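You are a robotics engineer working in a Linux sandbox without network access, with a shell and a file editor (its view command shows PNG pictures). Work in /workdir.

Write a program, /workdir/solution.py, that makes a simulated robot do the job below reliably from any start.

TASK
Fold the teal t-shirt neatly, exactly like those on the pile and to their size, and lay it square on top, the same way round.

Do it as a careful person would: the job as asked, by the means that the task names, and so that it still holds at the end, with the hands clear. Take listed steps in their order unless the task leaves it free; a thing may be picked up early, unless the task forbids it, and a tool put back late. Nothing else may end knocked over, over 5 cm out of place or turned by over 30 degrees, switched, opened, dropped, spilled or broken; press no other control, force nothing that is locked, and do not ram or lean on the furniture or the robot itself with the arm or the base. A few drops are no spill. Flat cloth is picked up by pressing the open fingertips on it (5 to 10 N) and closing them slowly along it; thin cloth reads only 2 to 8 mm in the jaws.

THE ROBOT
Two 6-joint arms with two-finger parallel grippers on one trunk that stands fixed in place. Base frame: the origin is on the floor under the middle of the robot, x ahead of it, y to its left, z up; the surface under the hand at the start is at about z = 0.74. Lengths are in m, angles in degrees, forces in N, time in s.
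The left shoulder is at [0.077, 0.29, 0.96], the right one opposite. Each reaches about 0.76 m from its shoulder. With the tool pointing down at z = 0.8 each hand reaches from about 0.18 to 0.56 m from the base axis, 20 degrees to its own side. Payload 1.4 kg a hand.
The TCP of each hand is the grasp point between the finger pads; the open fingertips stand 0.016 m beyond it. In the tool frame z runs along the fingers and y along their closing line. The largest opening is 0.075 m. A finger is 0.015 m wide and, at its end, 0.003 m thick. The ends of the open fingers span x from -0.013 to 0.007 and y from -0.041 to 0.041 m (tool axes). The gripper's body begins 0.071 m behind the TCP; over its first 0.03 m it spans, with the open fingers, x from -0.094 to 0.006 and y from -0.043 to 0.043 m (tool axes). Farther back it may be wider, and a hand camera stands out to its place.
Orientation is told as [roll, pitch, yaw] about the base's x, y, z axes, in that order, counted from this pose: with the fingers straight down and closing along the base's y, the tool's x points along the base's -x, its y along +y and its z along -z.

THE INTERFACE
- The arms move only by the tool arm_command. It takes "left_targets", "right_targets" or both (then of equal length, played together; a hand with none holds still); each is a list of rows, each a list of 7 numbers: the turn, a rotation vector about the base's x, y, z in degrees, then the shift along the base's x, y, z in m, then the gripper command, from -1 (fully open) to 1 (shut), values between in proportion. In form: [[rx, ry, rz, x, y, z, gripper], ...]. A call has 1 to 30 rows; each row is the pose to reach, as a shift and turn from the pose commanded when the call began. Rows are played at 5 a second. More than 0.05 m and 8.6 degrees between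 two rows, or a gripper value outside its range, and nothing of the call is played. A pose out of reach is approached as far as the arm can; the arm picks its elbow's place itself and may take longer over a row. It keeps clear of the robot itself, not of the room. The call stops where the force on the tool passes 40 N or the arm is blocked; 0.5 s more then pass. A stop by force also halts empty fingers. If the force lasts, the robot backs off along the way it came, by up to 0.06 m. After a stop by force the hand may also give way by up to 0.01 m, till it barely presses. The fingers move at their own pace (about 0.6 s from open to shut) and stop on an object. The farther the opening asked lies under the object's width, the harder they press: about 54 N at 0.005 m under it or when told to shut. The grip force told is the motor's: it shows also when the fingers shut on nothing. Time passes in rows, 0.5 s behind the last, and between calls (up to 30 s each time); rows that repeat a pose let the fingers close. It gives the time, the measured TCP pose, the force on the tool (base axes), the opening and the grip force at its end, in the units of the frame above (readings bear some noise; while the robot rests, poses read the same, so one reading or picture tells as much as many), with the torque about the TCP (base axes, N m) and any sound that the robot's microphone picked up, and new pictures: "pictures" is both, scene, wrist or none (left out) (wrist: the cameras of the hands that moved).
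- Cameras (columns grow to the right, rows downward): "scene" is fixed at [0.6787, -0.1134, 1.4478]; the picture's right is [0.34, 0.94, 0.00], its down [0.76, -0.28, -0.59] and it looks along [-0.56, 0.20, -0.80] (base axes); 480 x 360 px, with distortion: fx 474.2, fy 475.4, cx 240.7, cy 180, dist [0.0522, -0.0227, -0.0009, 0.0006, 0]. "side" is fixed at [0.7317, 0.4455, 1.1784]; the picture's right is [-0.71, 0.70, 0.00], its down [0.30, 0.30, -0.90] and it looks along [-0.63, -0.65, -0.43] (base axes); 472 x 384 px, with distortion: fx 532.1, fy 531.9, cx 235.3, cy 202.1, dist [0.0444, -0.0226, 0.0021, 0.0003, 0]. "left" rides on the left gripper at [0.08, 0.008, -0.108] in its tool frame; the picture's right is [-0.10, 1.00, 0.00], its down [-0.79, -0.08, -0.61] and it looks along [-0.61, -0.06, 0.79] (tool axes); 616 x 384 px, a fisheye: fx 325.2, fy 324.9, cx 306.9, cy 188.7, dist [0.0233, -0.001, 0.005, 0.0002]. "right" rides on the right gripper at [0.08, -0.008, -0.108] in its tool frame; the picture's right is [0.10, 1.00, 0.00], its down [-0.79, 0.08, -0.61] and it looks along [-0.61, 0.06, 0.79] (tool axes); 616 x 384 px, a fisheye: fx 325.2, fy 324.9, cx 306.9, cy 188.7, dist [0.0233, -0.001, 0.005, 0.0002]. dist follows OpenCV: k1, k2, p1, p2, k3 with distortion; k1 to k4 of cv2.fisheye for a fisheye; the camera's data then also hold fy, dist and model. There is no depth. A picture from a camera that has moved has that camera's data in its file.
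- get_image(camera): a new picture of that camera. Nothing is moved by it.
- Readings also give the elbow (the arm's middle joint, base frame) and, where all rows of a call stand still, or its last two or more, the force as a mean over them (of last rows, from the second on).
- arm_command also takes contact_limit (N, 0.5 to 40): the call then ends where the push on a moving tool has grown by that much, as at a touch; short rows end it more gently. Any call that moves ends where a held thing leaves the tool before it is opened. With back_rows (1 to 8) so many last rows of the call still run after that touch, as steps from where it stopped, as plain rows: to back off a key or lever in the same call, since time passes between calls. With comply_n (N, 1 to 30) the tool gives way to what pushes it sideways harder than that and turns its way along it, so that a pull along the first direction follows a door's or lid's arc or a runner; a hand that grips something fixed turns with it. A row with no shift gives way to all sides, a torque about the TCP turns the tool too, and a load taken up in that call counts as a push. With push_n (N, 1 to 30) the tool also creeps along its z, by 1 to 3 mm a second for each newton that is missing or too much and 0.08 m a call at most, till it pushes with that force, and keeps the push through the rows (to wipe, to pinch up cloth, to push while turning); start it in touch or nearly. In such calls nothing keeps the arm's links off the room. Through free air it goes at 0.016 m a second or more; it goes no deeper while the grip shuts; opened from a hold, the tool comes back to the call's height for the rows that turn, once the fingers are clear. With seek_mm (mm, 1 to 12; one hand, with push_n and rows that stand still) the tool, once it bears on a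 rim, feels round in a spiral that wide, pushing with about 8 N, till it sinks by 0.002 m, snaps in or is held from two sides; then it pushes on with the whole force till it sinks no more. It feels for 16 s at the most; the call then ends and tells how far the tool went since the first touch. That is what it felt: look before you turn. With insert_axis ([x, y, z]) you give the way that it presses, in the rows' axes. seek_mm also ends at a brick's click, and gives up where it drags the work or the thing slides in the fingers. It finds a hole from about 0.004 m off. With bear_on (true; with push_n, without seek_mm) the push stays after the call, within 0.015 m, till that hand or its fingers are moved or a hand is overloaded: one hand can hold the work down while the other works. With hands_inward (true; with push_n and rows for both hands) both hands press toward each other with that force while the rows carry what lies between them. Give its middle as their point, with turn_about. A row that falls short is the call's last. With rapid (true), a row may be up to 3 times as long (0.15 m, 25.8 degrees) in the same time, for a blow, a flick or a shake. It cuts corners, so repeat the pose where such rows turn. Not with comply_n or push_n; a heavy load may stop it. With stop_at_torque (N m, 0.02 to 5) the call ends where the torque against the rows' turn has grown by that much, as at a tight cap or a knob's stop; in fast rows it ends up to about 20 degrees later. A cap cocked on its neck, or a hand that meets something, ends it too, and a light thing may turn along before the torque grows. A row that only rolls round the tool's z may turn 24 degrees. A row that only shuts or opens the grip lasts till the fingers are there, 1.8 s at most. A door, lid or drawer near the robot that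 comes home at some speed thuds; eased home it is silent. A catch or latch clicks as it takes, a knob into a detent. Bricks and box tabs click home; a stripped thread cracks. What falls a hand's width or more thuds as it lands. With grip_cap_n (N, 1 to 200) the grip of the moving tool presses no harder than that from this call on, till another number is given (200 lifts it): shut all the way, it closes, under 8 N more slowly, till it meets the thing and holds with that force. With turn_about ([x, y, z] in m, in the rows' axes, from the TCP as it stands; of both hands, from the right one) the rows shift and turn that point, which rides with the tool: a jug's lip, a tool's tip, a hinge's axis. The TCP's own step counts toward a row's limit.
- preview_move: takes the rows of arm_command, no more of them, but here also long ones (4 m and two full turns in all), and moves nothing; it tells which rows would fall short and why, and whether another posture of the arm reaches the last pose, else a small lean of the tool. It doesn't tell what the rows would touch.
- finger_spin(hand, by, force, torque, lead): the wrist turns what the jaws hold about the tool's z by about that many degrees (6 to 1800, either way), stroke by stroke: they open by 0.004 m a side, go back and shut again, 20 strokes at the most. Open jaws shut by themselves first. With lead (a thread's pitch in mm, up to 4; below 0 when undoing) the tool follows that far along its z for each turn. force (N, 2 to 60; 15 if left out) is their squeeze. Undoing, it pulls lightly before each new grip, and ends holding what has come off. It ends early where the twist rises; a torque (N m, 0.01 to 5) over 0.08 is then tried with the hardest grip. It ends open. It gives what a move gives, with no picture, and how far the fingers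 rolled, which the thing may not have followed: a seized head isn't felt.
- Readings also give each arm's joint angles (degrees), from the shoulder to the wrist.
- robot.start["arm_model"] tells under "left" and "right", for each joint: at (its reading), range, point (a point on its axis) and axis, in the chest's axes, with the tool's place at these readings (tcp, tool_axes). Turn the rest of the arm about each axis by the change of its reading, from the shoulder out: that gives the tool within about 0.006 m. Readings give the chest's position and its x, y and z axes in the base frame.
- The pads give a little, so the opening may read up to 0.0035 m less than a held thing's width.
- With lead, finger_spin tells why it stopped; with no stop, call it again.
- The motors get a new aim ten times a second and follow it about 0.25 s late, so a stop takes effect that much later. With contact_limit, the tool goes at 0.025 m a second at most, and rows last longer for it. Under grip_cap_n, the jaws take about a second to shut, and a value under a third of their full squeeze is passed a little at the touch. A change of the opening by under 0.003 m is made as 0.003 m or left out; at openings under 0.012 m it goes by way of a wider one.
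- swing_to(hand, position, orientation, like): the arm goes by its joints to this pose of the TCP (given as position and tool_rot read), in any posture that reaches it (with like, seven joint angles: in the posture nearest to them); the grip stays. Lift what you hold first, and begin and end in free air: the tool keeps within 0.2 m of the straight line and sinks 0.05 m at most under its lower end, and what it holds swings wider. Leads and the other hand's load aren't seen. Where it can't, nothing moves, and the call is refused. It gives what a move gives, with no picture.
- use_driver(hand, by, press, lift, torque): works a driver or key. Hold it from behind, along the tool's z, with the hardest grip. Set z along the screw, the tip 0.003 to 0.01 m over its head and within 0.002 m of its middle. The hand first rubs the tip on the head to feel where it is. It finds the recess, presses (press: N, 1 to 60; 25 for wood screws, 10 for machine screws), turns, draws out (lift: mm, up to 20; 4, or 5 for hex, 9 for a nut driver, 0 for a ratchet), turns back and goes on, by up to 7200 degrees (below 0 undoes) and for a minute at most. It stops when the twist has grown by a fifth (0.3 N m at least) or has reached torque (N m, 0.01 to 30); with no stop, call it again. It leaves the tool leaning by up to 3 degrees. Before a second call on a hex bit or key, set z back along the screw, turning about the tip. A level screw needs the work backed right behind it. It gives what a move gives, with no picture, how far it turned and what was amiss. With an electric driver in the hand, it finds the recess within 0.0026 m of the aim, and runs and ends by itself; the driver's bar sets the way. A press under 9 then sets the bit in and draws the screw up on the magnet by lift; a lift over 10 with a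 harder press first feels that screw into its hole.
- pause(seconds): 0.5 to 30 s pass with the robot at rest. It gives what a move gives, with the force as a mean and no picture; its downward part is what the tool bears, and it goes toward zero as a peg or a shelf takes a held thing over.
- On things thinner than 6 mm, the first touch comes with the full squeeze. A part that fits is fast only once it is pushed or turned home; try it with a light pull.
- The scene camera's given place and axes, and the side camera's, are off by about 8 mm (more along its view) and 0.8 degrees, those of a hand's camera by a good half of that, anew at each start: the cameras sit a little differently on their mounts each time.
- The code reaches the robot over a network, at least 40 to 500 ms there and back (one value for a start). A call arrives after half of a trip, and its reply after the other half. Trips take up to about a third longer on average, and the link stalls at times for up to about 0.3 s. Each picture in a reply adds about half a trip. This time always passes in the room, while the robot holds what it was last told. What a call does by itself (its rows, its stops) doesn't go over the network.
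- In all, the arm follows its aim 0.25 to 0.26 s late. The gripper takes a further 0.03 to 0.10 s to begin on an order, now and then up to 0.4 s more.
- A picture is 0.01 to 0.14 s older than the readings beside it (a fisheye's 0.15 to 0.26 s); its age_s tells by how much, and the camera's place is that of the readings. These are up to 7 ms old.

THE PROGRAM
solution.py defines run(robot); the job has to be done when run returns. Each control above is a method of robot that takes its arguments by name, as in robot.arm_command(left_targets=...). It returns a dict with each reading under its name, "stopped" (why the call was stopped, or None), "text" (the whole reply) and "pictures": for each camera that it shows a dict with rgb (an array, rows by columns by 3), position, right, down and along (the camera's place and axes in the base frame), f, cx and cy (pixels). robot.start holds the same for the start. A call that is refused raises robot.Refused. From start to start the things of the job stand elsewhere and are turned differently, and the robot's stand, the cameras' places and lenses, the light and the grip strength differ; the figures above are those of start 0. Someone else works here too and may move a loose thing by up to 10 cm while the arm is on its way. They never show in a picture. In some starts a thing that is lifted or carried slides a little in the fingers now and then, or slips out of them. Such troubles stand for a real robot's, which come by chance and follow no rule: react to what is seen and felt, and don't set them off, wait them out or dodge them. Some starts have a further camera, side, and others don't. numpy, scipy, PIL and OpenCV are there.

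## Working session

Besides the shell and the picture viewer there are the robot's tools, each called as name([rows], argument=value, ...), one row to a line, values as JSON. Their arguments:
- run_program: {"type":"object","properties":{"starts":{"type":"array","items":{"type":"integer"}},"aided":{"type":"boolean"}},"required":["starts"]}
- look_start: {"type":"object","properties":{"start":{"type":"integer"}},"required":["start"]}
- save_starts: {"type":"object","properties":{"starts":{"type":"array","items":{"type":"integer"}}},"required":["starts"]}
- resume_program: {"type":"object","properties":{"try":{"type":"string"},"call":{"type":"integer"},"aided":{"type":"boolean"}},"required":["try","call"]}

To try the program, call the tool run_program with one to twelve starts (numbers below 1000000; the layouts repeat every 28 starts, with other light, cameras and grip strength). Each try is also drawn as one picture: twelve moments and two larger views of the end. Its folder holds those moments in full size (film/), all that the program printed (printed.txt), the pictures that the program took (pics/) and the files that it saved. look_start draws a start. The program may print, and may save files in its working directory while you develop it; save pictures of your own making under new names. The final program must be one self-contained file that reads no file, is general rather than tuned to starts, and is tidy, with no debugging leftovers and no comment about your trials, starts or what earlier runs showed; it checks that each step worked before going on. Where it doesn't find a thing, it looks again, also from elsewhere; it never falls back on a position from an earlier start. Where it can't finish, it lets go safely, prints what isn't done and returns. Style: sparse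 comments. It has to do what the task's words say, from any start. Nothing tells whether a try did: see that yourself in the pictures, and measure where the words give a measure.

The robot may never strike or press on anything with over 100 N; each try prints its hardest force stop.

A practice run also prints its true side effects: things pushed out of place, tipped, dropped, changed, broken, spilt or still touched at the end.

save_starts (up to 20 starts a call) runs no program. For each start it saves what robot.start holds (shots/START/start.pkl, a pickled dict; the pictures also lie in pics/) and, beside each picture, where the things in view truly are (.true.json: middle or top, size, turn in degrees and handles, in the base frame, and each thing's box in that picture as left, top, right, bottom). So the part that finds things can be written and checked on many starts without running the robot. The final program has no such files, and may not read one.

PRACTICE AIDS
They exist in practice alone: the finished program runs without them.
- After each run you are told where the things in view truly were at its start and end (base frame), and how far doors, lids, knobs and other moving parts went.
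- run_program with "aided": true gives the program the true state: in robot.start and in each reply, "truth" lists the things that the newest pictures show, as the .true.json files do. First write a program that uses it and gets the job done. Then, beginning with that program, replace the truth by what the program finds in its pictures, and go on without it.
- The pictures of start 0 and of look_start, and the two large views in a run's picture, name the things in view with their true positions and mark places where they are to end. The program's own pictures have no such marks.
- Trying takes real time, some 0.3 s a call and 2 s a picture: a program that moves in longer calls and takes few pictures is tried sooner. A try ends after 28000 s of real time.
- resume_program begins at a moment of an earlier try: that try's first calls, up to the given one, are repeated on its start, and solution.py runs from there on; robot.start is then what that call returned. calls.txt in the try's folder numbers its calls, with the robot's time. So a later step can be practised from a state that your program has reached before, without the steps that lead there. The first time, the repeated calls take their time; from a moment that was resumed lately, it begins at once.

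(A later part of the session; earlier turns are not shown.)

```bash
cd /workdir/dev; cat core.py motion.py
```

```text
"""Fold the teal t-shirt like those on the pile and lay it on top of them."""
import functools
import itertools

import cv2
import numpy as np
from scipy.optimize import least_squares
from scipy.spatial.transform import Rotation

HANDS = ("left", "right")
SIDE = {"left": 1, "right": -1}
UP = np.array([0.0, 0.0, 1.0])
TOOL_DOWN = np.diag([-1.0, 1.0, -1.0])
TABLE = 0.74
CLOTH = TABLE + 0.002
TIP = 0.016
FULL_OPENING = 0.075
JOINTS = [0, 1, 3, 4, 5, 6]
JOINT_STIFFNESS = np.array([80.0, 80.0, 80.0, 10.0, 10.0, 10.0])

# The shirt's left half: u runs from the hem to the collar, v to the left.
HALF_PATTERN = np.array([[0, .1665], [.260, .165], [.245, .2045], [.332, .2585], [.342, .253],
                         [.397, .153], [.429, .074], [.443, .052], [.431, .033], [.427, 0]])
PATTERN = np.vstack([HALF_PATTERN, HALF_PATTERN[-2::-1] * [1, -1]])
SHOULDER, NECK = 0.421, 0.427
FOLDED = np.array([0.21, 0.18])


class Unfinished(Exception):
    pass


# ---------------------------------------------------------------- geometry

def turn(vector):
    return Rotation.from_rotvec(vector).as_matrix()


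def turn_vector(matrix):
    return Rotation.from_matrix(matrix).as_rotvec()


def orientation(roll, pitch, yaw):
    return Rotation.from_euler("xyz", [roll, pitch, yaw], degrees=True).as_matrix() @ TOOL_DOWN


def wrap(angle):
    return (angle + np.pi) % (2 * np.pi) - np.pi


def nearest_edge(points, polygon):
    """Signed distance to a clockwise polygon (outside positive) and the outward normal there."""
    step = np.roll(polygon, -1, 0) - polygon
    rel = points[:, None] - polygon
    along = np.clip((rel * step).sum(2) / (step * step).sum(1), 0, 1)
    off = rel - along[..., None] * step
    beside = (rel[..., 1] < 0) != (rel[..., 1] < step[:, 1])
    ahead = (rel[..., 1] * step[:, 0] - rel[..., 0] * step[:, 1]) * step[:, 1] > 0
    inside = (beside & ahead).sum(1) % 2 == 1
    k = np.linalg.norm(off, axis=2).argmin(1)
    off, step = off[np.arange(len(points)), k], step[k]
    normal = np.c_[-step[:, 1], step[:, 0]] / np.linalg.norm(step, axis=1)[:, None]
    return np.linalg.norm(off, axis=1) * np.where(inside, -1, 1), normal


def box(length, width):
    return np.array([[0, width / 2], [length, width / 2], [length, -width / 2], [0, -width / 2]])


class Frame:
    """A place and heading on the table."""

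    def __init__(self, x, y, angle):
        self.origin, self.angle = np.array([x, y, 0.0]), angle
        self.axes = turn(angle * UP)

    def at(self, u, v, z=TABLE):
        return self.origin + self.axes @ [u, v, z]

    def world(self, local):
        return np.asarray(local) @ self.axes[:2, :2].T + self.origin[:2]

    def local(self, points):
        return (np.asarray(points)[..., :2] - self.origin[:2]) @ self.axes[:2, :2]

    def grid(self, u, v, z):
        u, v = np.meshgrid(u, v, indexing="ij")
        return np.dstack([self.world(np.dstack([u, v])), np.full_like(u, z)])

    def moved(self, u, v, angle=0.0):
        return Frame(*self.at(u, v)[:2], self.angle + angle)

    def tool(self, yaw=0.0, lean=0.0, roll=0.0):
        """Tool orientation in degrees: lean is about the closing line, roll about the finger's width."""
        return self.axes @ orientation(roll, -lean, yaw)

    def gap(self, other, points):
        return np.linalg.norm(self.world(points) - other.world(points), axis=1).max()


# ---------------------------------------------------------------- arms

class Arm:
    """Kinematics of one arm, as its motors read and as it truly stands."""

    # Joint offsets, shift of the base, turn and shift of the camera on its mount.
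    SPREAD = np.array([.012, .02, .02, .05, .04, .05] + [.015] * 3 + [.008] * 3 + [.004] * 3)

    def __init__(self, start, hand):
        model, chest = start["arm_model"][hand], np.array(start["chest position"])
        self.hand = hand
        self.home = np.radians(model["at"])[JOINTS]
        self.range = np.radians(model["range"])[JOINTS] + [0.035, -0.035]
        self.range[2, 0] = np.radians(38)  # a straighter elbow upsets the arm
        self.points = np.array(model["point"])[JOINTS] + chest
        self.axes = np.array(model["axis"], float)[JOINTS]
        self.axes /= np.linalg.norm(self.axes, axis=1)[:, None]
        self.tcp = np.array(model["tcp"]) + chest
        self.tool = Rotation.from_matrix(np.array(model["tool_axes"]).T).as_matrix()
        self.errors = np.zeros(15)
        picture = start["pictures"][hand]
        position, axes = self.forward(self.joints(start))[:2]
        self.mount = axes.T @ (picture["position"] - position), axes.T @ picture_axes(picture)

    def joints(self, reply):
        return np.radians(reply[self.hand + "_joint angles"])[JOINTS]

    def forward(self, q):
        """TCP, tool axes and Jacobian for joint angles."""
        axes, shift, points, directions = np.eye(3), np.zeros(3), [], []
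        for point, axis, step in zip(self.points, self.axes, turn(self.axes * (q - self.home)[:, None])):
            points.append(axes @ point + shift)
            directions.append(axes @ axis)
            shift, axes = shift + axes @ (point - step @ point), axes @ step
        tcp = axes @ self.tcp + shift
        return tcp, axes @ self.tool, np.vstack([np.cross(directions, tcp - points).T, np.transpose(directions)])

    def true_pose(self, q, errors=None):
        errors = self.errors if errors is None else errors
        position, axes, _ = self.forward(q + errors[:6])
        return position + errors[6:9], axes

    def true_mount(self, errors):
        return self.mount[0] + errors[12:15], turn(errors[9:12]) @ self.mount[1]

    def camera(self, q, errors=None):
        errors = self.errors if errors is None else errors
        position, axes = self.true_pose(q, errors)
        shift, tilt = self.true_mount(errors)
        return position + axes @ shift, axes @ tilt

    def solve(self, position, axes, q=None):
        """Joint readings at which the tool truly has this pose, and the miss in place and turn; the turn yields first."""
        if q is None:
            out = position - self.points[0]
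            q = np.array([np.arctan2(out[1], out[0]) * self.axes[0, 2], 0.4, 1.7, 0.7, np.pi / 2, 0])
        for i in range(30):
            here, facing, jacobian = self.forward(q + self.errors[:6])
            miss = np.r_[position - here - self.errors[6:9], turn_vector(axes @ facing.T)]
            weight = np.repeat([1, 0.2 if i < 14 else 0.04], 3)
            if np.linalg.norm(weight * miss) < 1e-4:
                break
            jacobian = jacobian * weight[:, None]
            pull = jacobian.T @ (weight * miss)
            jacobian[:, np.where(pull > 0, q >= self.range[:, 1], q <= self.range[:, 0])] = 0
            step = np.linalg.solve(jacobian.T @ jacobian + 5e-5 * np.eye(6), jacobian.T @ (weight * miss))
            q = np.clip(q + step * 0.4 / max(0.4, np.abs(step).max()), *self.range.T)
        return q, np.linalg.norm(miss[:3]), np.linalg.norm(miss[3:])

    def one_row(self, start, end):
        (here, before, _), (there, after, _) = self.forward(start), self.forward(end)
        return np.linalg.norm(there - here) < 0.0495 and np.linalg.norm(turn_vector(after @ before.T)) < np.radians(8.3)

    def reaches(self, position, axes):
        return max(self.solve(position, axes)[1:]) < 0.005


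# ---------------------------------------------------------------- pictures

def picture_axes(picture):
    return Rotation.from_matrix(np.array([picture[k] for k in ("right", "down", "along")]).T).as_matrix()


class View:
    """A hand camera's picture with the camera's true pose."""

    def __init__(self, reply, arm):
        picture = reply["pictures"][arm.hand]
        self.arm, self.q, self.rgb = arm, arm.joints(reply), picture["rgb"]
        self.focal = np.array([picture["f"], picture["fy"]])
        self.centre = np.array([picture["cx"], picture["cy"]])
        self.lens = np.r_[np.asarray(picture["dist"])[::-1], 1]
        r, g, b = np.moveaxis(cv2.GaussianBlur(self.rgb.astype(np.float32), (0, 0), 0.8), 2, 0)
        self.teal = (g - r > 0.16 * (g + r) + 3) & (g > 0.85 * b)
        self.grey, self.warmth = (r + g + b) / 3, (r - b) / (r + b + 1)
        self.wood = (self.warmth > 0.07) & (r > g) & (r > 45)
        self.wood_warmth, bright = (np.percentile(kind[self.wood], 75) if self.wood.any() else 1 for kind in (self.warmth, r))
        self.bare = self.wood & (self.warmth > 0.6 * self.wood_warmth) & (r > 0.45 * bright)
        self.rim = self.rays(self.rim_pixels())

    @property
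    def position(self):
        return self.arm.camera(self.q)[0]

    @property
    def axes(self):
        return self.arm.camera(self.q)[1]

    def rays(self, pixels):
        m = (pixels - self.centre) / self.focal
        radius = np.linalg.norm(m, axis=1) + 1e-12
        angle = radius
        for _ in range(6):
            angle = radius / np.polyval(self.lens, angle ** 2)
        return np.c_[m * (np.sin(angle) / radius)[:, None], np.cos(angle)]

    def pixels(self, local):
        radius = np.linalg.norm(local[..., :2], axis=-1) + 1e-12
        angle = np.arctan2(radius, local[..., 2])
        return local[..., :2] * (angle * np.polyval(self.lens, angle ** 2) / radius)[..., None] * self.focal + self.centre

    def sample(self, image, points):
        """An image's values at a grid of points in the room; 0 out of sight."""
        pixels = self.pixels((points - self.position) @ self.axes).astype(np.float32)
        return cv2.remap(image.astype(np.float32), pixels[..., 0], pixels[..., 1], cv2.INTER_LINEAR)

    def rim_at(self, z):
        """Where the rays along the cloth's rim meet a level, and the way there from the camera."""
        rays = self.rim @ self.axes.T
        rays = rays[rays[:, 2] < -0.2]
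        way = rays * (z - self.position[2]) / rays[:, 2:]
        return self.position + way, way

    def rim_pixels(self):
        """Sub-pixel points where teal cloth borders on the wooden table."""
        mask = cv2.morphologyEx(self.teal.astype(np.uint8), cv2.MORPH_OPEN, np.ones((3, 3), np.uint8))
        contours = [c[:, 0] for c in cv2.findContours(mask, cv2.RETR_EXTERNAL, cv2.CHAIN_APPROX_NONE)[0] if len(c) > 60]
        if not contours:
            return np.zeros((0, 2))
        points = np.vstack(contours)[::3]
        soft = cv2.GaussianBlur(mask.astype(np.float32), (0, 0), 2.0)
        outward = -np.stack([cv2.Sobel(soft, cv2.CV_32F, *d)[points[:, 1], points[:, 0]] for d in ((1, 0), (0, 1))], 1)
        outward /= np.linalg.norm(outward, axis=1)[:, None] + 1e-9
        steps = np.arange(-3, 6.01, 0.5)
        lines = (points[:, None] + steps[:, None] * outward[:, None]).astype(np.float32)

        def across(image):
            return cv2.remap(image.astype(np.float32), lines[..., 0], lines[..., 1], cv2.INTER_LINEAR)

        good = (across(self.wood)[:, -4:].min(1) > 0.5) & (across(self.teal)[:, 0] > 0.5)
        red = across(cv2.GaussianBlur(self.rgb[..., 0].astype(np.float32), (0, 0), 0.6))
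        low, high = red[:, :3].mean(1, keepdims=True), red[:, -4:].mean(1, keepdims=True)
        edge = steps[-1] + 0.25 - 0.5 * np.clip((red - low) / np.maximum(high - low, 10), 0, 1).sum(1)
        return (points + edge[:, None] * outward)[good]

    def fingertips(self):
        """Pairs of an open fingertip's place in the tool frame and the ray on which it is seen."""
        light = cv2.GaussianBlur(self.rgb.max(2).astype(np.float32), (0, 0), 0.7)
        found = []
        for y in (-0.040, 0.040):
            tip = np.array([0.0045, y, TIP])
            column, row = self.pixels((tip - self.arm.mount[0]) @ self.arm.mount[1]).astype(int) - 40
            window = light[row:row + 90, column:column + 80]
            dark, behind = np.percentile(window, 5), np.percentile(window[:10], 30)
            labels = cv2.connectedComponents((window < (dark + behind) / 2).astype(np.uint8))[1]
            rows, columns = np.nonzero(labels == np.bincount(labels[-1][labels[-1] > 0], minlength=2).argmax())
            if behind > 2 * dark and len(rows) and rows.min() > 3:
                pixel = [columns[rows <= rows.min() + 2].mean() + column, rows.min() + row - 0.5]
                found.append((tip, self.rays(np.array([pixel]))[0]))
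        return found


def table_grid(step, z):
    return Frame(0, 0, 0).grid(np.arange(0, 1, step), np.arange(-0.85, 0.85, step), z)


def covered(grid, polygon, margin=0.0):
    return nearest_edge(grid[..., :2].reshape(-1, 2), polygon)[0].reshape(grid.shape[:-1]) < margin


class Cover:
    """A map of one level: 1 where the views show teal cloth, -1 where the table, 0 where neither."""

    STEP = 0.006

    def __init__(self, views, z, leave_out=None):
        self.grid = table_grid(self.STEP, z)
        teal, bare = (sum(v.sample(getattr(v, kind), self.grid) for v in views) for kind in ("teal", "bare"))
        self.cloth = (teal - bare) / np.maximum(teal + bare, 1)
        if leave_out is not None:
            self.cloth[covered(self.grid, leave_out, 0.02) & (self.cloth > 0)] = 0

    def find(self, polygon, degrees):
        """The frame in which a polygon best covers cloth with bare table round it, and a score up to 1."""
        size, middle = 57, (polygon.min(0) + polygon.max(0)) / 2
        cloth, best = np.pad(self.cloth, size).astype(np.float32), (None, -np.inf)
        for angle in np.radians(degrees):
            corners = Frame(0, 0, angle).world(polygon - middle) / self.STEP + size
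            inside = cv2.fillPoly(np.zeros((2 * size + 1,) * 2, np.uint8), [np.int32(corners[:, ::-1].round())], 1)
            kernel = 2.0 * inside - cv2.dilate(inside, cv2.getStructuringElement(cv2.MORPH_ELLIPSE, (11, 11)))
            scores = cv2.matchTemplate(cloth, kernel.astype(np.float32), cv2.TM_CCORR) / np.abs(kernel).sum()
            i, j = np.unravel_index(scores.argmax(), scores.shape)
            if scores[i, j] > best[1]:
                best = Frame(*self.grid[i, j, :2], angle).moved(*-middle), scores[i, j]
        return best

    def misfit(self, polygon):
        """The area of bare table inside a polygon and of cloth round it."""
        off = nearest_edge(self.grid[..., :2].reshape(-1, 2), polygon)[0].reshape(self.cloth.shape)
        wrong = (off < -0.01) & (self.cloth < -0.5) | (off > 0.01) & (off < 0.2) & (self.cloth > 0.5)
        return wrong.sum() * self.STEP ** 2


def rims(views, z, leave_out=None):
    points, way = (np.concatenate(part) for part in zip(*(v.rim_at(z) for v in views)))
    keep = slice(None) if leave_out is None else ~covered(points, leave_out, 0.015)
    return points[keep], way[keep]


def fit_shape(rim, outline, frame, sizes=(), slack=(), thickness=0.0, top_only=False):
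    """Fits a frame and the sizes of outline(*sizes) to rim points; None if there are too few."""
    points, way = rim
    off, outward = nearest_edge(frame.local(points), outline(*sizes))
    near = np.abs(off) < 0.05
    across = (outward * (way @ frame.axes)[:, :2]).sum(1)
    if top_only:
        near &= across > 0.03
    points, noise = points[near], (0.001 + 0.004 * np.linalg.norm(way, axis=1) + thickness * np.abs(across / way[:, 2]))[near]
    if len(points) < 40:
        return None

    def misses(x):
        off = nearest_edge(Frame(*x[:3]).local(points), outline(*x[3:]))[0]
        return np.r_[off / noise, (x[3:] - sizes) / slack]

    x, play = np.r_[frame.origin[:2], frame.angle, sizes], np.r_[1, 1, 1, 7 * np.array(slack)]
    bounds = x - play, x + play
    for scale in (5, 1.5):
        x = least_squares(misses, x, bounds=bounds, loss="cauchy", f_scale=scale, x_scale=0.01, max_nfev=25).x
    return Frame(*x[:3]), x[3:]


# ---------------------------------------------------------------- calibration on the flat shirt

def camera_over_shirt(view, shirt):
    """The camera's pose in the shirt's frame from the outline alone, with its weight; None if too little fits."""
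    position, axes = shirt.axes.T @ (view.position - shirt.origin), shirt.axes.T @ view.axes
    prior, drift = np.diag([1 / .06 ** 2] * 3 + [1 / .04 ** 2] * 3), np.zeros(6)
    for scale in np.r_[np.geomspace(0.04, 0.003, 14), [0.003] * 4]:
        rays = view.rim @ axes.T
        rays = rays[rays[:, 2] < -0.15]
        if len(rays) < 50:
            return None
        reach = (CLOTH - position[2]) / rays[:, 2]
        off, normal = nearest_edge((position + rays * reach[:, None])[:, :2], PATTERN)
        slope = np.c_[normal, -(normal * rays[:, :2]).sum(1) / rays[:, 2]]
        gain = 1 / (reach * np.linalg.norm(slope, axis=1))
        jacobian = np.c_[np.cross(rays, slope) * reach[:, None], slope] * gain[:, None]
        off = off * gain
        weight = 1 / (1 + (off / scale) ** 2) ** 2 / scale ** 2
        information = jacobian.T @ (jacobian * weight[:, None])
        step = -np.linalg.solve(information + prior, jacobian.T @ (off * weight) + prior @ drift)
        position, axes, drift = position + step[3:], turn(step[:3]) @ axes, drift + step
    if (np.abs(off) < 0.004).sum() < max(50, 0.35 * len(off)):
        return None
    spread = np.linalg.inv(information + 0.01 * prior) + np.diag([.003 ** 2] * 3 + [.001 ** 2] * 3)
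    return position, axes, np.linalg.cholesky(np.linalg.inv(spread)).T


def calibrate(arms, views, shirt):
    """Fits both arms' errors and the shirt's frame to the views; None if they disagree."""
    sightings = [(view, pose) for view in views if (pose := camera_over_shirt(view, shirt))]
    tips = [(view.arm.hand, *pair) for view in views for pair in view.fingertips()]

    def misses(x):
        errors, frame = dict(zip(HANDS, x[:30].reshape(2, 15))), Frame(*x[30:])
        parts = []
        for view, (position, axes, weight) in sightings:
            here, facing = view.arm.camera(view.q, errors[view.arm.hand])
            turned = turn_vector(frame.axes.T @ facing @ axes.T)
            parts.append(weight @ np.r_[turned, frame.axes.T @ (here - frame.origin) - position])
        mounts = {hand: arms[hand].true_mount(errors[hand]) for hand in HANDS}
        for hand, tip, ray in tips:
            parts.append(np.cross(mounts[hand][1] @ ray, tip - mounts[hand][0]) / 0.001)
        return np.concatenate(parts + [errors[hand] / Arm.SPREAD for hand in HANDS])

    x = np.r_[np.zeros(30), shirt.origin[:2], shirt.angle]
    fit = least_squares(misses, x, loss="soft_l1", f_scale=2.0, x_scale=0.01, max_nfev=15)
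    errors = np.linalg.norm(fit.fun[:6 * len(sightings)].reshape(-1, 6), axis=1)
    agreeing = [view.arm.hand for (view, _), error in zip(sightings, errors) if error < 6]
    note("calibration", errors.round(1))  # dev
    if min(agreeing.count(hand) for hand in HANDS) < 3 or (errors > 15).sum() > 1:
        return None
    for hand, errors in zip(HANDS, fit.x[:30].reshape(2, 15)):
        arms[hand].errors = errors
    return Frame(*fit.x[30:])


# ---------------------------------------------------------------- motion

class Aim:
    """Where the middle between the fingertips is to be, with the opening and the downward press."""

    # Balls round the camera and the gripper's corners: place from the fingertips, radius.
    BULGES = np.array([[.08, 0, -.124, .035]] + [[x, y, -.087, .012] for x in (-.094, .006) for y in (-.043, .043)])

    WRIST = np.array([[0, 0, -back, .045] for back in (.05, .08, .12, .16, .2)])
    STAND = np.array([0.17, 0.86])  # x and z of the front edge of the robot's own stand

    def __init__(self, tip, axes, opening=FULL_OPENING, press=0.0):
        self.tip, self.axes, self.opening, self.press = np.asarray(tip, float), axes, opening, press

    @property
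    def tcp(self):
        return self.tip - TIP * self.axes[:, 2]

    @property
    def underside(self):
        return self.tip[2] + (self.BULGES[:, :3] @ self.axes[2] - self.BULGES[:, 3]).min()

    @property
    def clears_stand(self):
        balls = np.vstack([self.BULGES, self.WRIST])
        beyond = np.maximum((self.tip + balls[:, :3] @ self.axes.T)[:, ::2] - self.STAND, 0)
        return (np.linalg.norm(beyond, axis=1) > balls[:, 3]).all()

    def but(self, shift=0.0, **changes):
        aim = Aim(**{**vars(self), **changes})
        aim.tip = aim.tip + shift
        return aim

    def tilted(self, axis, degrees):
        return self.but(axes=turn(np.radians(degrees) * axis) @ self.axes)

    def rows_to(self, other, pace):
        return max(np.linalg.norm(other.tcp - self.tcp) / pace,
                   np.degrees(np.linalg.norm(turn_vector(other.axes @ self.axes.T))) / max(7.5, 150 * pace) + abs(other.press - self.press) / 3.5)

    def toward(self, other, t):
        axes = turn(t * turn_vector(other.axes @ self.axes.T)) @ self.axes
        return Aim(self.tip + t * (other.tip - self.tip), axes,
                   self.opening + t * (other.opening - self.opening), self.press + t * (other.press - self.press))


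class Robot:
    """Moves the hands to true poses and keeps track of what they were last told."""

    LEEWAY = sorted(((lean, spin) for lean in range(0, 67, 3) for spin in range(-45, 46, 15)),
                    key=lambda pair: pair[0] + abs(pair[1]))

    def __init__(self, robot):
        self.robot, self.reply = robot, robot.start
        self.arms = {hand: Arm(robot.start, hand) for hand in HANDS}
        self.told = {hand: arm.joints(robot.start) for hand, arm in self.arms.items()}
        self.aims = {hand: self.pose(hand, self.told[hand]) for hand in HANDS}

    def pose(self, hand, q, opening=FULL_OPENING):
        position, axes = self.arms[hand].true_pose(q)
        return Aim(position + TIP * axes[:, 2], axes, opening)

    def where(self, hand):
        return self.pose(hand, self.arms[hand].joints(self.reply), self.opening(hand))

    def opening(self, hand):
        return self.reply[hand + "_gripper_width"]

    def holds(self, hand):
        return self.opening(hand) > 0.001

    def refresh(self, hand, q=None):
        """Renews the hand's aim from joint angles that stand for its command."""
        self.told[hand] = self.told[hand] if q is None else q
        self.aims[hand] = self.pose(hand, self.told[hand], self.aims[hand].opening)

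    def reaches(self, hand, aim, floor=TABLE):
        return aim.underside > floor and self.arms[hand].reaches(aim.tcp, aim.axes)

    def stretched(self, hand, aim, floor=TABLE):
        """The aim, leaned away from the shoulder and spun no more than it takes to reach it; None if in vain."""
        hinge = np.cross(aim.tip - self.arms[hand].points[0], UP)
        for lean, spin in self.LEEWAY:
            trial = aim.tilted(aim.axes[:, 2], spin).tilted(hinge / np.linalg.norm(hinge), lean)
            if self.reaches(hand, trial, floor):
                return trial
        return None

    def near(self, hand, aim):
        """A pose in free air that the hand reaches, as like the aim as can be."""
        rest = resting(hand).but(opening=aim.opening)
        return next(filter(None, (self.stretched(hand, aim.toward(rest, t)) for t in (0, 0.15, 0.3, 0.6))), rest)

    def steps(self, legs, pace):
        """Cuts legs, each {hand: aim} with an optional least number of rows, into rows of {hand: (joint angles, aim)}."""
        hands = [hand for hand in HANDS if any(hand in leg for leg in legs)]
        rows = [{hand: (self.told[hand], self.aims[hand]) for hand in hands}]
        for leg in legs:
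            ends = {hand: (aim, leg.get(hand, aim)) for hand, (_, aim) in rows[-1].items()}
            count = int(np.ceil(max(leg.get("rows", 1), *(a.rows_to(b, pace) for a, b in ends.values()))))
            for i in range(1, count + 1):
                rows.append({})
                for hand, (start, goal) in ends.items():
                    arm, aim = self.arms[hand], start.toward(goal, i / count)
                    q, miss, _ = arm.solve(aim.tcp, aim.axes, rows[-2][hand][0])
                    rows[-1][hand] = q - aim.press * arm.forward(q)[2][2] / JOINT_STIFFNESS, aim
                    if i == count and miss > 0.02:
                        raise Unfinished(f"the {hand} hand cannot reach {goal.tip.round(2)}")
        return rows

    def targets(self, rows):
        targets = {}
        for hand in rows[0]:
            origin, axes, _ = self.arms[hand].forward(self.told[hand])
            targets[hand + "_targets"] = lines = []
            for q, aim in (row[hand] for row in rows):
                position, facing, _ = self.arms[hand].forward(q)
                grip = np.clip(1 - 2 * aim.opening / FULL_OPENING, -1, 1)
                lines.append([*np.degrees(turn_vector(facing @ axes.T)).tolist(), *(position - origin).tolist(), float(grip)])
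        return targets

    def play(self, rows, **options):
        """Plays the rows after the first, splitting any that are too long; False if the robot stopped or fell short."""
        queue, rows = rows[:0:-1], rows[:1]
        while queue:
            last, row = rows[-1], queue[-1]
            if all(self.arms[hand].one_row(last[hand][0], row[hand][0]) for hand in row):
                rows.append(queue.pop())
            else:
                queue.append({h: ((last[h][0] + row[h][0]) / 2, last[h][1].toward(row[h][1], 0.5)) for h in row})
        for part in np.array_split(rows[1:], (len(rows) + 28) // 30):
            self.reply = self.robot.arm_command(**self.targets(part), **options)
            failed = self.reply["stopped"] or "out of reach" in self.reply["text"]
            for hand in part[-1]:
                self.told[hand], self.aims[hand] = part[-1][hand]
                if failed:
                    self.refresh(hand, self.arms[hand].joints(self.reply))
            if failed:
                return False
        return True

    def move(self, *legs, pace=0.04, **options):
        return self.play(self.steps(legs, pace), **options)

    def travel(self, aims):
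        """Brings hands to their aims and any other that is open to rest; a hand in the other's way goes first."""
        first = min(HANDS, key=lambda hand: (hand in aims, SIDE[hand] * self.aims[hand].tip[1]))
        if first not in aims and self.aims[first].opening > 0.01 and np.linalg.norm(self.aims[first].tip - resting(first).tip) > 0.04:
            self.fly({first: resting(first)})
        elif first in aims and SIDE[first] * self.aims[first].tip[1] < 0.03:
            self.fly({first: aims[first]})
        return self.fly(aims)

    def fly(self, aims):
        """Goes through free air by the joints, never below the straight way."""
        rows = [{hand: (self.told[hand], self.aims[hand]) for hand in aims}]
        goals = {hand: self.arms[hand].solve(aim.tcp, aim.axes)[0] for hand, aim in aims.items()}
        count = int(np.ceil(max(2, *(self.aims[hand].rows_to(aim, 0.04) for hand, aim in aims.items()),
                                *(np.abs(q - self.told[hand]).max() / 0.14 for hand, q in goals.items()))))
        for t in np.arange(1, count + 1) / count:
            rows.append({})
            for hand, aim in aims.items():
                q = self.told[hand] + t * (goals[hand] - self.told[hand])
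                pose = self.pose(hand, q, aim.opening)
                pose.tip[2] = max(pose.tip[2], self.aims[hand].toward(aim, t).tip[2])
                rows[-1][hand] = self.arms[hand].solve(pose.tcp, pose.axes, q)[0], pose
        return self.play(rows)

    def views(self, *hands):
        """Lets the hands come to rest in free air and gives their pictures."""
        self.move({**{hand: self.aims[hand] for hand in hands}, "rows": 2}, pictures="wrist")
        for hand in hands:
            if np.linalg.norm(self.where(hand).tip - self.aims[hand].tip) > 0.012:
                self.refresh(hand, self.arms[hand].joints(self.reply))
        return [View(self.reply, self.arms[hand]) for hand in hands]

    def release(self):
        """Lowers whatever the hands hold till it touches down, then opens and lifts them."""
        shut = {hand: aim.but(press=0) for hand, aim in self.aims.items() if aim.opening < 0.01}
        if any(self.holds(hand) for hand in shut):
            self.move({hand: self.near(hand, aim.but(min(TABLE + 0.04 - aim.tip[2], 0) * UP)) for hand, aim in shut.items()}, contact_limit=12)
        low = {hand: aim.but(opening=FULL_OPENING, press=0) for hand, aim in self.aims.items() if hand in shut or aim.tip[2] < TABLE + 0.07}
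        if low:
            self.move({**low, "rows": 3}, {hand: self.near(hand, aim.but(0.1 * UP)) for hand, aim in low.items()})

    def look(self, aims):
        self.travel({hand: self.near(hand, aim) for hand, aim in aims.items()})
        return self.views(*aims)


def resting(hand):
    return Aim([0.32, SIDE[hand] * 0.3, 0.97], TOOL_DOWN)
```

```bash
cd /workdir/dev; cat pile.py survey.py
```

```text
# ---------------------------------------------------------------- the pile and the table

class Pile:
    """The pile's top shirt: a frame at the middle of its lower fold that points to the collar, its size and height."""

    def __init__(self, frame, size, top, views):
        self.frame, self.size, self.top = frame, size, top
        self.ink = ink_map(views, frame, size, top, -0.005)
        self.middle = frame.at(size[0] / 2, 0, top)
        self.outline = frame.world(box(*size))

    def shadow(self, views):
        """The outline of the table's part that the pile hides from these views."""
        corners = [self.outline] + [v.position[:2] + (self.outline - v.position[:2]) * (v.position[2] - TABLE)
                                    / max(v.position[2] - self.top, 0.05) for v in views]
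        return cv2.convexHull(np.vstack(corners).astype(np.float32), clockwise=True)[:, 0].astype(float)

    def find_print(self, views, z):
        """How like the pile's print that on a level over it is, up to 1, and the frame that it gives."""
        found = []
        for angle in np.radians(np.arange(-24, 25, 2)):
            frame = self.frame.moved(self.size[0] / 2, 0, angle).moved(-self.size[0] / 2, 0)
            scores = cv2.matchTemplate(ink_map(views, frame, self.size, z, 0.055), self.ink, cv2.TM_CCOEFF_NORMED)
            shift = np.array(np.unravel_index(scores.argmax(), scores.shape)) * 0.002 - 0.06
            found.append((scores.max(), frame.moved(*shift)))
        return max(found, key=lambda pair: pair[0])


def side_of(point):
    return "left" if point[1] > 0 else "right"


def print_on(view, points):
    """Where white print shows among points on teal cloth."""
    red, cloth = view.sample(view.rgb[..., 0], points), view.sample(view.teal, points) > 0.5
    if not cloth.any():
        return cloth
    return (red > 2 * np.median(red[cloth]) + 15) & (view.sample(view.warmth, points) < 0.7 * view.wood_warmth)


def ink_map(views, frame, size, z, margin):
    grid = frame.grid(np.arange(-margin, size[0] + margin, 0.002), np.arange(-size[1] / 2 - margin, size[1] / 2 + margin, 0.002), z)
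    return cv2.GaussianBlur(np.mean([print_on(view, grid) for view in views], 0).astype(np.float32), (0, 0), 1.5)


def views_over(robot, middle, hand=None):
    """Two views down on a place, from either side of it."""
    hand = hand or side_of(middle)
    out = middle - robot.arms[hand].points[0]
    frame = Frame(*middle[:2], np.arctan2(out[1], out[0]))
    return [robot.look({hand: Aim(frame.at(0, s * 0.02, middle[2] + 0.19), frame.tool(-90 * s, -8))})[0]
            for s in (SIDE[hand], -SIDE[hand])]


def level_of(views, middle):
    """The height at which two views of a place agree best."""
    span = np.arange(-0.07, 0.07, 0.002)

    def likeness(z):
        a, b = (v.sample(v.grey, Frame(*middle[:2], 0).grid(span, span, z)) for v in views)
        both = (a > 0) & (b > 0)
        return np.corrcoef(a[both], b[both])[0, 1] if both.mean() > 0.2 else -1

    return max(np.arange(TABLE + 0.01, TABLE + 0.16, 0.002), key=likeness)


def measure_pile(views, middle, shirt):
    """The pile from two views down on it; None if it does not show."""
    top = level_of(views, middle)
    frame, score = Cover(views, top - 0.01, shirt).find(box(*FOLDED), np.arange(-90, 90, 4))
    fit = fit_shape(rims(views, top - 0.006), box, frame, FOLDED, (0.003, 0.003), top_only=True)
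    note("pile", score, top, fit and fit[1])  # dev
    if score < 0.5 or fit is None:
        return None
    frame, size = fit
    u, v = np.arange(0.015, size[0] - 0.015, 0.002), np.arange(-0.07, 0.07, 0.002)
    ink = sum(print_on(view, frame.grid(u, v, top)) for view in views).sum(1)
    if ink @ (u - size[0] / 2) > 0:  # the print lies below the collar, toward the fold
        frame = frame.moved(size[0], 0, np.pi)
    return Pile(frame, size, top, views)


def find_pile(robot, views, shirt):
    """Looks for the pile beside the shirt's outline, from farther out each time."""
    for y, yaw in ((0.36, 10), (0.5, 35), (0.2, 0)):
        views += robot.look({hand: Aim([0.28, SIDE[hand] * y, 1.0], orientation(0, 0, SIDE[hand] * yaw)) for hand in HANDS})
        frame, score = Cover(views, TABLE + 0.04, shirt).find(box(*FOLDED), np.arange(-90, 90, 10))
        middle = frame.at(FOLDED[0] / 2, 0, TABLE + 0.06)
        pile = score > 0.35 and measure_pile(views_over(robot, middle), middle, shirt)
        if pile:
            return pile
    raise Unfinished("the pile was not found")


class Table:
    """How far each place lies inside the table's top."""

    STEP = 0.005

    def __init__(self, views, shirt):
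        grid, votes = table_grid(self.STEP, TABLE), 0
        for view in views:
            warm = view.warmth > 0.6 * view.wood_warmth
            kind = np.where(view.teal, 1, np.where(warm, 1, -1) * (view.grey > 70))
            votes = votes + view.sample(kind, grid) / np.linalg.norm(grid - view.position, axis=2) ** 3
        top = cv2.morphologyEx(np.uint8((votes > 0) | covered(grid, shirt)), cv2.MORPH_CLOSE, np.ones((5, 5), np.uint8))
        self.corner, self.depths = grid[0, 0, :2], self.STEP * cv2.distanceTransform(top, cv2.DIST_L2, 3)

    def depth(self, points):
        cells = np.clip(np.round((points - self.corner) / self.STEP).astype(int), 0, np.array(self.depths.shape) - 1)
        return self.depths[cells[..., 0], cells[..., 1]]


# ---------------------------------------------------------------- finding the shirt

# Hand poses for the calibration: x, y on the hand's side, z, lean, twist.
SURVEY = [(.27, .14, .98, 0, 0), (.30, .11, .86, 0, 10), (.40, .27, .90, 0, 0), (.53, .24, .90, 25, 0), (.27, .20, .90, 18, -15)]


def facing(hand, target, x, y, z, lean, twist):
    """A pose on the hand's own side from which its camera faces a point."""
    tip = np.array([x, SIDE[hand] * y, z])
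    out = tip - [0.06, SIDE[hand] * 0.3, z]
    bearing = np.arctan2(out[1], out[0])
    heading = np.arctan2(*(target[:2] - tip[:2])[::-1]) + SIDE[hand] * np.radians(twist)
    heading = bearing + np.clip(wrap(heading - bearing), -1.9, 1.9)
    return Aim(tip, turn(heading * UP) @ TOOL_DOWN).tilted(np.cross(out, UP) / np.linalg.norm(out), lean)


def survey(robot):
    """Finds the flat shirt and calibrates both arms on its outline; gives its frame and the views."""
    views = [View(robot.reply, arm) for arm in robot.arms.values()]
    for y in (0.14, 0.3, 0.2, None):
        shirt, score = Cover(views, CLOTH).find(PATTERN, np.arange(-180, 180, 6))
        if score > 0.5:
            for pose in SURVEY:
                views += robot.look({hand: facing(hand, shirt.at(0.2, 0), *pose) for hand in HANDS})
            shirt = calibrate(robot.arms, views, shirt)
            for hand in HANDS:
                robot.refresh(hand)
            if shirt:
                return shirt, views
        if y:
            views = robot.look({hand: Aim([0.28, SIDE[hand] * y, 1.0], TOOL_DOWN) for hand in HANDS})
    raise Unfinished("no flat teal t-shirt was found")


def flat():
    return PATTERN


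def one_side(low, high):
    return np.vstack([[0, low], [SHOULDER, high], PATTERN[7:]])


def both_sides(start, low, high, collar):
    return np.vstack([[start, low], [SHOULDER, high], PATTERN[7:12] + [0, collar], [SHOULDER, -high], [start, -low]])


# The stages of the fold: outline, its sizes and their slack, the height of the rim.
STAGES = {"flat": (flat, (), (), CLOTH),
          "one side": (one_side, (.093, .093), (.005, .005), CLOTH + .002),
          "strip": (both_sides, (0, .093, .093, 0), (.003, .005, .005, .003), CLOTH + .006),
          "packet": (both_sides, (.22, .09, .09, 0), (.005, .004, .003, .002), CLOTH + .014)}


class Shirt:
    """The shirt as it lies: its stage, the frame of its flat pattern and its outline in that frame."""

    def __init__(self, stage, frame, sizes=()):
        self.stage, self.frame, self.sizes = stage, frame, sizes
        self.shape, self.level = STAGES[stage][0](*sizes), STAGES[stage][3]
        self.outline = frame.world(self.shape)
        self.centre = (self.shape[0, 0] + NECK) / 2
        self.middle = frame.at(self.centre, 0)

    def placed(self, middle, angle):
        return Shirt(self.stage, Frame(*middle[:2], angle).moved(-self.centre, 0), self.sizes)

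    def still_there(self, views):
        """False if bare table shows where the shirt should lie."""
        cover = Cover(views, CLOTH)
        bare = (cover.cloth[covered(cover.grid, self.outline, -0.015)] < -0.5).sum() * cover.STEP ** 2
        note("still", round(bare * 1e4, 1))  # dev
        return bare < 0.001

    def face_up(self, views):
        grid = self.frame.grid(self.centre + np.arange(-0.07, 0.07, 0.002), np.arange(-0.06, 0.06, 0.002), TABLE + 0.025)
        ink = max(print_on(view, grid).mean() for view in views)
        note("ink", round(ink, 3))  # dev
        return ink > 0.03


def recognise(views, pile, angle):
    """The stage that fits the views best, and the area that does not fit it."""
    hidden, found = pile.shadow(views), []
    for stage, (outline, sizes, slack, level) in STAGES.items():
        cover = Cover(views, level, hidden)
        frame, score = cover.find(outline(*sizes), np.degrees(angle) + np.arange(-40, 41, 4))
        fit = score > 0.3 and fit_shape(rims(views, level, hidden), outline, frame, sizes, slack, level - CLOTH)
        if fit:
            shirt = Shirt(stage, *fit)
            found.append((shirt, cover.misfit(shirt.outline)))
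    note("stages", [(s.stage, round(m * 1e4)) for s, m in found])  # dev
    return min(found, key=lambda pair: pair[1], default=(None, np.inf))


def overview(robot, point):
    frame = Frame(*point[:2], 0)
    return robot.look({hand: Aim(frame.at(0, side * 0.19, 0.97), frame.tool(-80 * side)) for hand, side in SIDE.items()})


def locate(robot, pile, expected):
    """Looks at the shirt where it should be, then again over where it is."""
    for ahead in (-0.03, -0.03, -0.12, 0.06, -0.03):
        close = expected.stage == "packet" and ahead == -0.03
        views = views_over(robot, expected.middle + 0.03 * UP) if close else overview(robot, expected.middle + [ahead, 0, 0])
        shirt, misfit = recognise(views, pile, expected.frame.angle)
        if shirt and misfit < 0.006 and np.linalg.norm(shirt.middle - expected.middle) < 0.13 and (close or shirt.stage != "packet"):
            picture(views, shirt, expected.frame)  # dev
            shirt.turned = shirt.stage == "packet" and shirt.face_up(views)
            return shirt
        expected = shirt or expected
    raise Unfinished("the shirt does not lie as any stage of the fold should")
```

```bash
cd /workdir/dev; cat devlog.py hooks.py score.py sheets.py mk.py b.sh; python3 score.py 040
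```

```text
import time as _time, pickle as _pickle
class Logged:
    def __init__(s,robot):
        s.r=robot;s.start=robot.start;s.Refused=robot.Refused;s.log=[('start',{},robot.start)];s.f=open('trace.txt','w');s.n=0
    def say(s,*a): print(*a,file=s.f,flush=True)
    def __getattr__(s,name):
        def call(**kw):
            t=_time.time();r=getattr(s.r,name)(**kw);s.n+=1;s.log.append((name,kw,r))
            line='#%d %s t=%s wall %.0f %s'%(s.n,name,r.get('t'),_time.time()-t,r.get('stopped') or '')
            for h in HANDS:
                if h+'_targets' in kw and name=='arm_command':
                    line+=' | %s n%d %s F%s w%.1f g%.0f'%(h[0],len(kw[h+'_targets']),np.round(r[h+'_position'],3).tolist(),np.round(r[h+'_contact_force']).astype(int).tolist(),r[h+'_gripper_width']*1e3,r[h+'_grip_force'])
            for l in r['text'].split('\n'):
                k=l.split(':')[0]
                if not any(k.endswith(x) for x in ('position','tool_rot','force','torque','width','angles','elbow','axes','z of')) and k!='t': line+='\n      ! '+l[:250]
            s.say(line);return r
        return call
    def truth(s):
        for _,_,r in s.log[::-1]:
            for t in r.get('truth') or []:
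                if t['name']=='teal t-shirt': return t
    def save(s): _pickle.dump(s.log,open('log.pkl','wb'))
def layout(robot):
    c=[t for t in robot.start['truth'] if t['name']=='teal t-shirt'][0]['centre'][:2]
    L=[[0.448,0.027],[0.503,0.077],[0.555,0.153],[0.432,0.071],[0.507,0.106],[0.485,0.113],[0.513,-0.094],[0.464,0.094],[0.537,0.097],[0.464,0.131],[0.484,0.074],[0.457,0.138],[0.48,-0.055],[0.474,0.005],[0.477,-0.042],[0.476,0.078],[0.574,0.123],[0.448,0.002],[0.487,0.001],[0.486,-0.007],[0.458,0.11],[0.516,0.046],[0.519,0.052],[0.537,0.06],[0.49,0.125],[0.423,-0.094],[0.44,0.122],[0.494,-0.035]]
    return int(np.linalg.norm(np.array(L)-c,axis=1).argmin())

def topview(views,frame,name,z=CLOTH,lines=(),half=0.28,top=0.5,low=-0.06):
    u,v=np.meshgrid(np.arange(top,low,-0.001),np.arange(half,-half,-0.001),indexing='ij')
    P=np.dstack([frame.world(np.dstack([u,v])),np.full_like(u,z)]);ims=[]
    for w in views:
        im=w.sample(w.rgb,P).astype(np.uint8)[:,:,::-1].copy()
        for l in lines: cv2.polylines(im,[np.int32(np.c_[(half-np.array(l)[:,1])*1000,(top-np.array(l)[:,0])*1000])],True,(0,0,255),1)
        ims.append(im)
    cv2.imwrite(name+'.png',np.hstack(ims))
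def tr(raw,frame,tag=''):
    t=raw.truth()
    if t: raw.say('TRUTH',tag,{k:((frame.local(np.array(v))*1000).round().astype(int).tolist() if k in('own_corners','neck') else v) for k,v in t.items() if k not in('name','corners','box')})
def run(raw):
    raw=Logged(raw);np.set_printoptions(suppress=True,linewidth=200,precision=4)
    try: experiment(raw)
    except Exception:
        import traceback;raw.say(traceback.format_exc());print(traceback.format_exc().strip().split("\n")[-1][-100:])
    finally: raw.save()

P={};RAW=[];SHOTS={}
def note(*a): RAW[0].say('>',*a)
def rect(view,frame,z,u0,u1,half,res=0.00125,lines=()):
    g=frame.grid(np.arange(u1,u0,-res),np.arange(half,-half,-res),z);im=view.sample(view.rgb,g).astype(np.uint8)[:,:,::-1].copy()
    for l in lines: cv2.polylines(im,[np.int32(np.c_[half-l[:,1],u1-l[:,0]]/res)],True,(0,0,255),1)
    return im
def picture(views,shirt,frame):
    st=shirt.stage if shirt else 'none';f=shirt.frame if shirt else frame;z=shirt.level+0.004*(1+2*(st=='packet')) if shirt else CLOTH;L=[shirt.shape] if shirt else []
    u0,half={'packet':(0.16,0.14),'strip':(-0.04,0.14)}.get(st,(-0.04,0.3));res=0.001 if st=='packet' else 0.0016
    a,b=(rect(v,f,z,u0,0.47,half,res,L) for v in views);k=a.shape[1]//2;im=np.hstack([a[:,:k],b[:,k:]]) if st!='packet' else a
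    if st=='packet': st=('up' if shirt.face_up(views) else 'packet')
    SHOTS[st+('+' if st in SHOTS else '')]=im;t=RAW[0].truth()
    if t and st in('strip','packet','up'): note('TRUE',st,t['top_z'],(f.local(np.array(t['own_corners']+[t['neck']]))*1e3).round().astype(int).tolist())
def eye(robot,h,p,target,lean):
    p=np.array(p);return robot.near(h,Aim(p,turn(np.arctan2(*(target-p)[1::-1])*UP)@orientation(0,-lean,0)))
def snapu(robot,h,name):
    r=robot.robot.get_image(camera=h);SHOTS[name]=r['pictures'][h]['rgb'][::-1,::-1,::-1][60:,128:488].copy()
def spy(robot,hand,frame,name):
    if not P.get('spy'): return True
    r=robot.robot.get_image(camera=hand);t=RAW[0].truth();w=robot.where(hand);L=lambda p:(frame.local(np.array(p))*1e3).round().astype(int).tolist()
    c=frame.local(np.array(t['corners']))*1e3;z=np.array(t['corners'])[:,2];o=np.argsort(c[:,0]-(1e4*z if name=='hang' else 0));a,b=(c[k][np.argsort(c[k][:,1])] for k in(o[:2],o[2:]))
    note('SPY',name,'tip',L(w.tip),'w',round(robot.opening(hand)*1e3,1),'c',L(t['centre']),'neck',L(t['neck']),'fold',a.mean(0).round(),'sh',b.mean(0).round(),'rot',[int(np.degrees(np.arctan2(k[0,0]-k[1,0],k[1,1]-k[0,1])).round()) for k in(a,b)],'wid',[int(k[1,1]-k[0,1]) for k in(a,b)])
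    return True
def ending(robot,pile,views):
    h=side_of(pile.middle)
    B=[box(*pile.size)];SHOTS['end']=np.hstack([rect(v,pile.frame,pile.top+0.02,-0.05,0.26,0.14,0.001,B) for v in views[:P.get('nv',1)]])
    m=pile.middle;robot.fly({h:robot.near(h,Aim([0.3,-0.5,1.05],TOOL_DOWN))})
    robot.fly({'left':eye(robot,'left',[m[0]+0.02,max(m[1]+0.24,-0.17),0.87],m,42)});snapu(robot,'left','side')
    t=RAW[0].truth()
    if t:
        p=max([t for _,_,r in RAW[0].log for t in r.get('truth') or [] if t['name'].startswith('folded')][::-1],key=lambda t:t['centre'][2])
        f=Frame(*p['centre'][:2],np.radians(p['yaw']+90));L=lambda k:(f.local(np.array(t[k]))*1e3).round().astype(int).tolist()
        note('PILEF',pile.frame.origin[:2].tolist(),pile.frame.angle,pile.size.tolist(),pile.top);note('PILE err',(f.local(pile.middle)*1e3).round(),np.degrees(wrap(pile.frame.angle-f.angle)).round(1),(pile.size*1e3).round(),round(pile.top,3))
        note('TRUE end top',t['top_z'],'c',L('centre'),'neck',L('neck'),'cor',L('corners'),'own',L('own_corners'),t['lies_open'],'moved',(f.local(np.array(max([t for t in RAW[0].start['truth']+RAW[0].log[17][2].get('truth',[]) if t['name'].startswith('folded')],key=lambda t:t['centre'][2])['centre']))*-1e3).round())
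def sheet():
    ims=[SHOTS[k] for k in P.get('show') or ('strip','packet','packet+','up','up+','ready','end','side') if k in SHOTS]
    if ims: cv2.imwrite('sheet.png',np.hstack([cv2.resize(i,(int(i.shape[1]*260/i.shape[0]),260),interpolation=cv2.INTER_AREA) for i in ims]))
def experiment(raw):
    RAW.append(raw);P.update(VARIANTS.get(None,{}));P.update(VARIANTS.get(number(raw),{}))
    robot=Robot(raw)
    try: fold_and_stack(robot)
    finally: sheet();_pickle.dump([(h,a.errors) for h,a in robot.arms.items()],open('errors.pkl','wb'))
import sys,re,glob,os,numpy as np,subprocess
Rs=sys.argv[1:] or [sorted(os.listdir("/workdir/runs"))[-1][:3]];A=[]
for R in Rs:
  for d in sorted(glob.glob(f'/workdir/runs/{R}_start*'),key=lambda d:int(d.split('start')[1])):
    T=open(d+'/trace.txt').read();m=re.search(r'TRUE end top (\S+) c (\[.*?\]) neck (\[.*?\]) cor (\[\[.*?\]\]) own (\[\[.*?\]\]) (\S+) moved (.*)',T);n=d.split('start')[1]
    ex=' '.join(sorted(set(re.findall(r'Unfinished: .*|\w+Error.*|! \w+ hand out.{0,0}|meet the [\w\' ]+|still [1-9]\d+',T))))[:90]
    if not m: print(n,ex);continue
    c=np.array(eval(m[4]),float);o=np.argsort(c[:,0]);a,b=(c[k][np.argsort(c[k][:,1])] for k in(o[:2],o[2:]));own=np.array(eval(m[5]));nk=eval(m[3])
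    ax=b.mean(0)-a.mean(0);hd=np.degrees(np.arctan2(ax[1],ax[0]));dr=re.findall(r'DRIFT \[\s*\S+\s+(\S+)\s*\] (\S+)',T);ck=re.search(r'CHECK (\S+) \S+ .* (\S+) (\S+)',T)
    row=[*nk,hd,float(ck[2]),a[1,1]-a[0,1],b[1,1]-b[0,1],c[:,1].max()-94.5,-c[:,1].min()-94.5,a[:,0].min(),own[:2,0].max()-nk[0],float(m[1])*1e3-802]
    A.append(row)
    if len(Rs)==1: print(n.rjust(4),'neck %3d %3d hd %3d pr %3d wid %3d %3d over %3d %3d fold %4d hem %3d th %2d'%tuple(np.round(row)),'dr',*(dr[-1] if dr else ''),'off',ck[3],'' if not re.search('[1-9]',m[7]) else m[7],ex)
A=np.array(A);F='%s neck %5.1f %4.1f hd %4.1f pr %4.1f wid %3d %3d over %3d %3d fold %4d hem %3d th %2d'
print(F%('mean',*A.mean(0)));print(F%('sd  ',*A.std(0)))
import sys,glob,os,re,cv2,numpy as np
R=sys.argv[2] if len(sys.argv)>2 else sorted(os.listdir("/workdir/runs"))[-1][:3];pat=sys.argv[1] if len(sys.argv)>1 else 'TRUE end|SHIRT (strip|packet)'
ds=sorted(glob.glob(f'/workdir/runs/{R}_start*'),key=lambda d:int(d.split('start')[1]));ims=[]
for d in ds:
    n=d.split('start')[1]
    if os.path.exists(d+'/trace.txt'):
        for l in open(d+'/trace.txt'):
            if re.search(pat+r'|Error|>.Unfinished',l): print(n,l.strip()[:210])
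    if os.path.exists(d+'/sheet.png'):
        im=cv2.imread(d+'/sheet.png');cv2.putText(im,n,(3,18),0,0.7,(0,0,255),2);ims.append(im)
w=max(i.shape[1] for i in ims);c=max(1,2200//w);ims=[np.pad(i,((0,2),(0,w-i.shape[1]),(0,0))) for i in ims]
while len(ims)%c: ims.append(ims[0]*0)
cv2.imwrite('/tmp/g.png',np.vstack([np.hstack(ims[i:i+c]) for i in range(0,len(ims),c)]))
import sys,pickle,glob,os
keys={}
for f in glob.glob('/workdir/shots/*/start.pkl'):
    p=pickle.load(open(f,'rb'));keys[tuple(map(float,list(p['left_joint angles'][:4])+list(p['right_joint angles'][:4])))]=int(f.split('/')[-2])
src=''.join(open('/workdir/dev/'+n).read() for n in sys.argv[1:])
src+='\nKEYS=%r\ndef number(raw):\n    p=raw.start;k=np.array(list(p["left_joint angles"][:4])+list(p["right_joint angles"][:4]));return KEYS[min(KEYS,key=lambda c:np.abs(k-c).sum())]\n'%keys
open('/workdir/solution.py','w').write(src);compile(src,'s','exec');print(len(keys),'keys')
cd /workdir/dev; python3 mk.py core.py motion.py pile.py survey.py job.py devlog.py hooks.py var.py
   2 neck 111   5 hd  -3 pr  -6 wid 162 208 over   4  16 fold -104 hem  -4 th 40 dr -4. -0.7 off 0.026 [-2. -1.] 
   3 neck  89  19 hd   5 pr   4 wid 160 160 over  -2 -10 fold -117 hem   6 th 42 dr 4. -10.5 off 0.011  
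   4 neck  97  14 hd   6 pr   4 wid 151 199 over  24 -14 fold -123 hem -11 th 40 dr -4. 1.7 off 0.01  
   6 neck 104   7 hd   4 pr   0 wid 155 196 over  18 -12 fold -103 hem  -7 th 35 dr -6. 0.7 off 0.008  
  11 neck  98  10 hd   1 pr  -2 wid 159 168 over  -4 -18 fold -118 hem -30 th 46 dr 0. -2.4 off 0.011  
  16 neck 121   3 hd   3 pr  -2 wid 163 186 over  22 -26 fold -110 hem -53 th 42 dr -5. -4.5 off 0.026  
  19 neck  88  13 hd   7 pr   4 wid 149 180 over  12 -14 fold -114 hem  -4 th 43 dr 2. -3.8 off 0.016  
  21 neck 104  17 hd   7 pr   4 wid 154 183 over  18 -14 fold -117 hem   1 th 34 dr 1. -5.0 off 0.014  
  22 neck  92  -3 hd   2 pr   0 wid 142 177 over  -4  -8 fold -117 hem   2 th 42 dr 8. -4.4 off 0.01  
  24 neck 104   1 hd   2 pr   2 wid 150 183 over   2  -8 fold -108 hem  -5 th 46 dr 8. -4.7 off 0.009  
  25 neck 112   4 hd   1 pr   2 wid 157 195 over   8  -2 fold -109 hem  -6 th 33 dr -2. 0.2 off 0.014 [-2.  0.] 
  27 neck  91  11 hd   2 pr   2 wid 156 176 over   6 -18 fold -113 hem  -9 th 43 dr -6. 0.4 off 0.008  
mean neck 100.9  8.4 hd  3.1 pr  1.0 wid 154 184 over   8 -10 fold -112 hem -10 th 40
sd   neck   9.9  6.4 hd  2.7 pr  3.0 wid   5  13 over   9   9 fold    5 hem  15 th  4
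```

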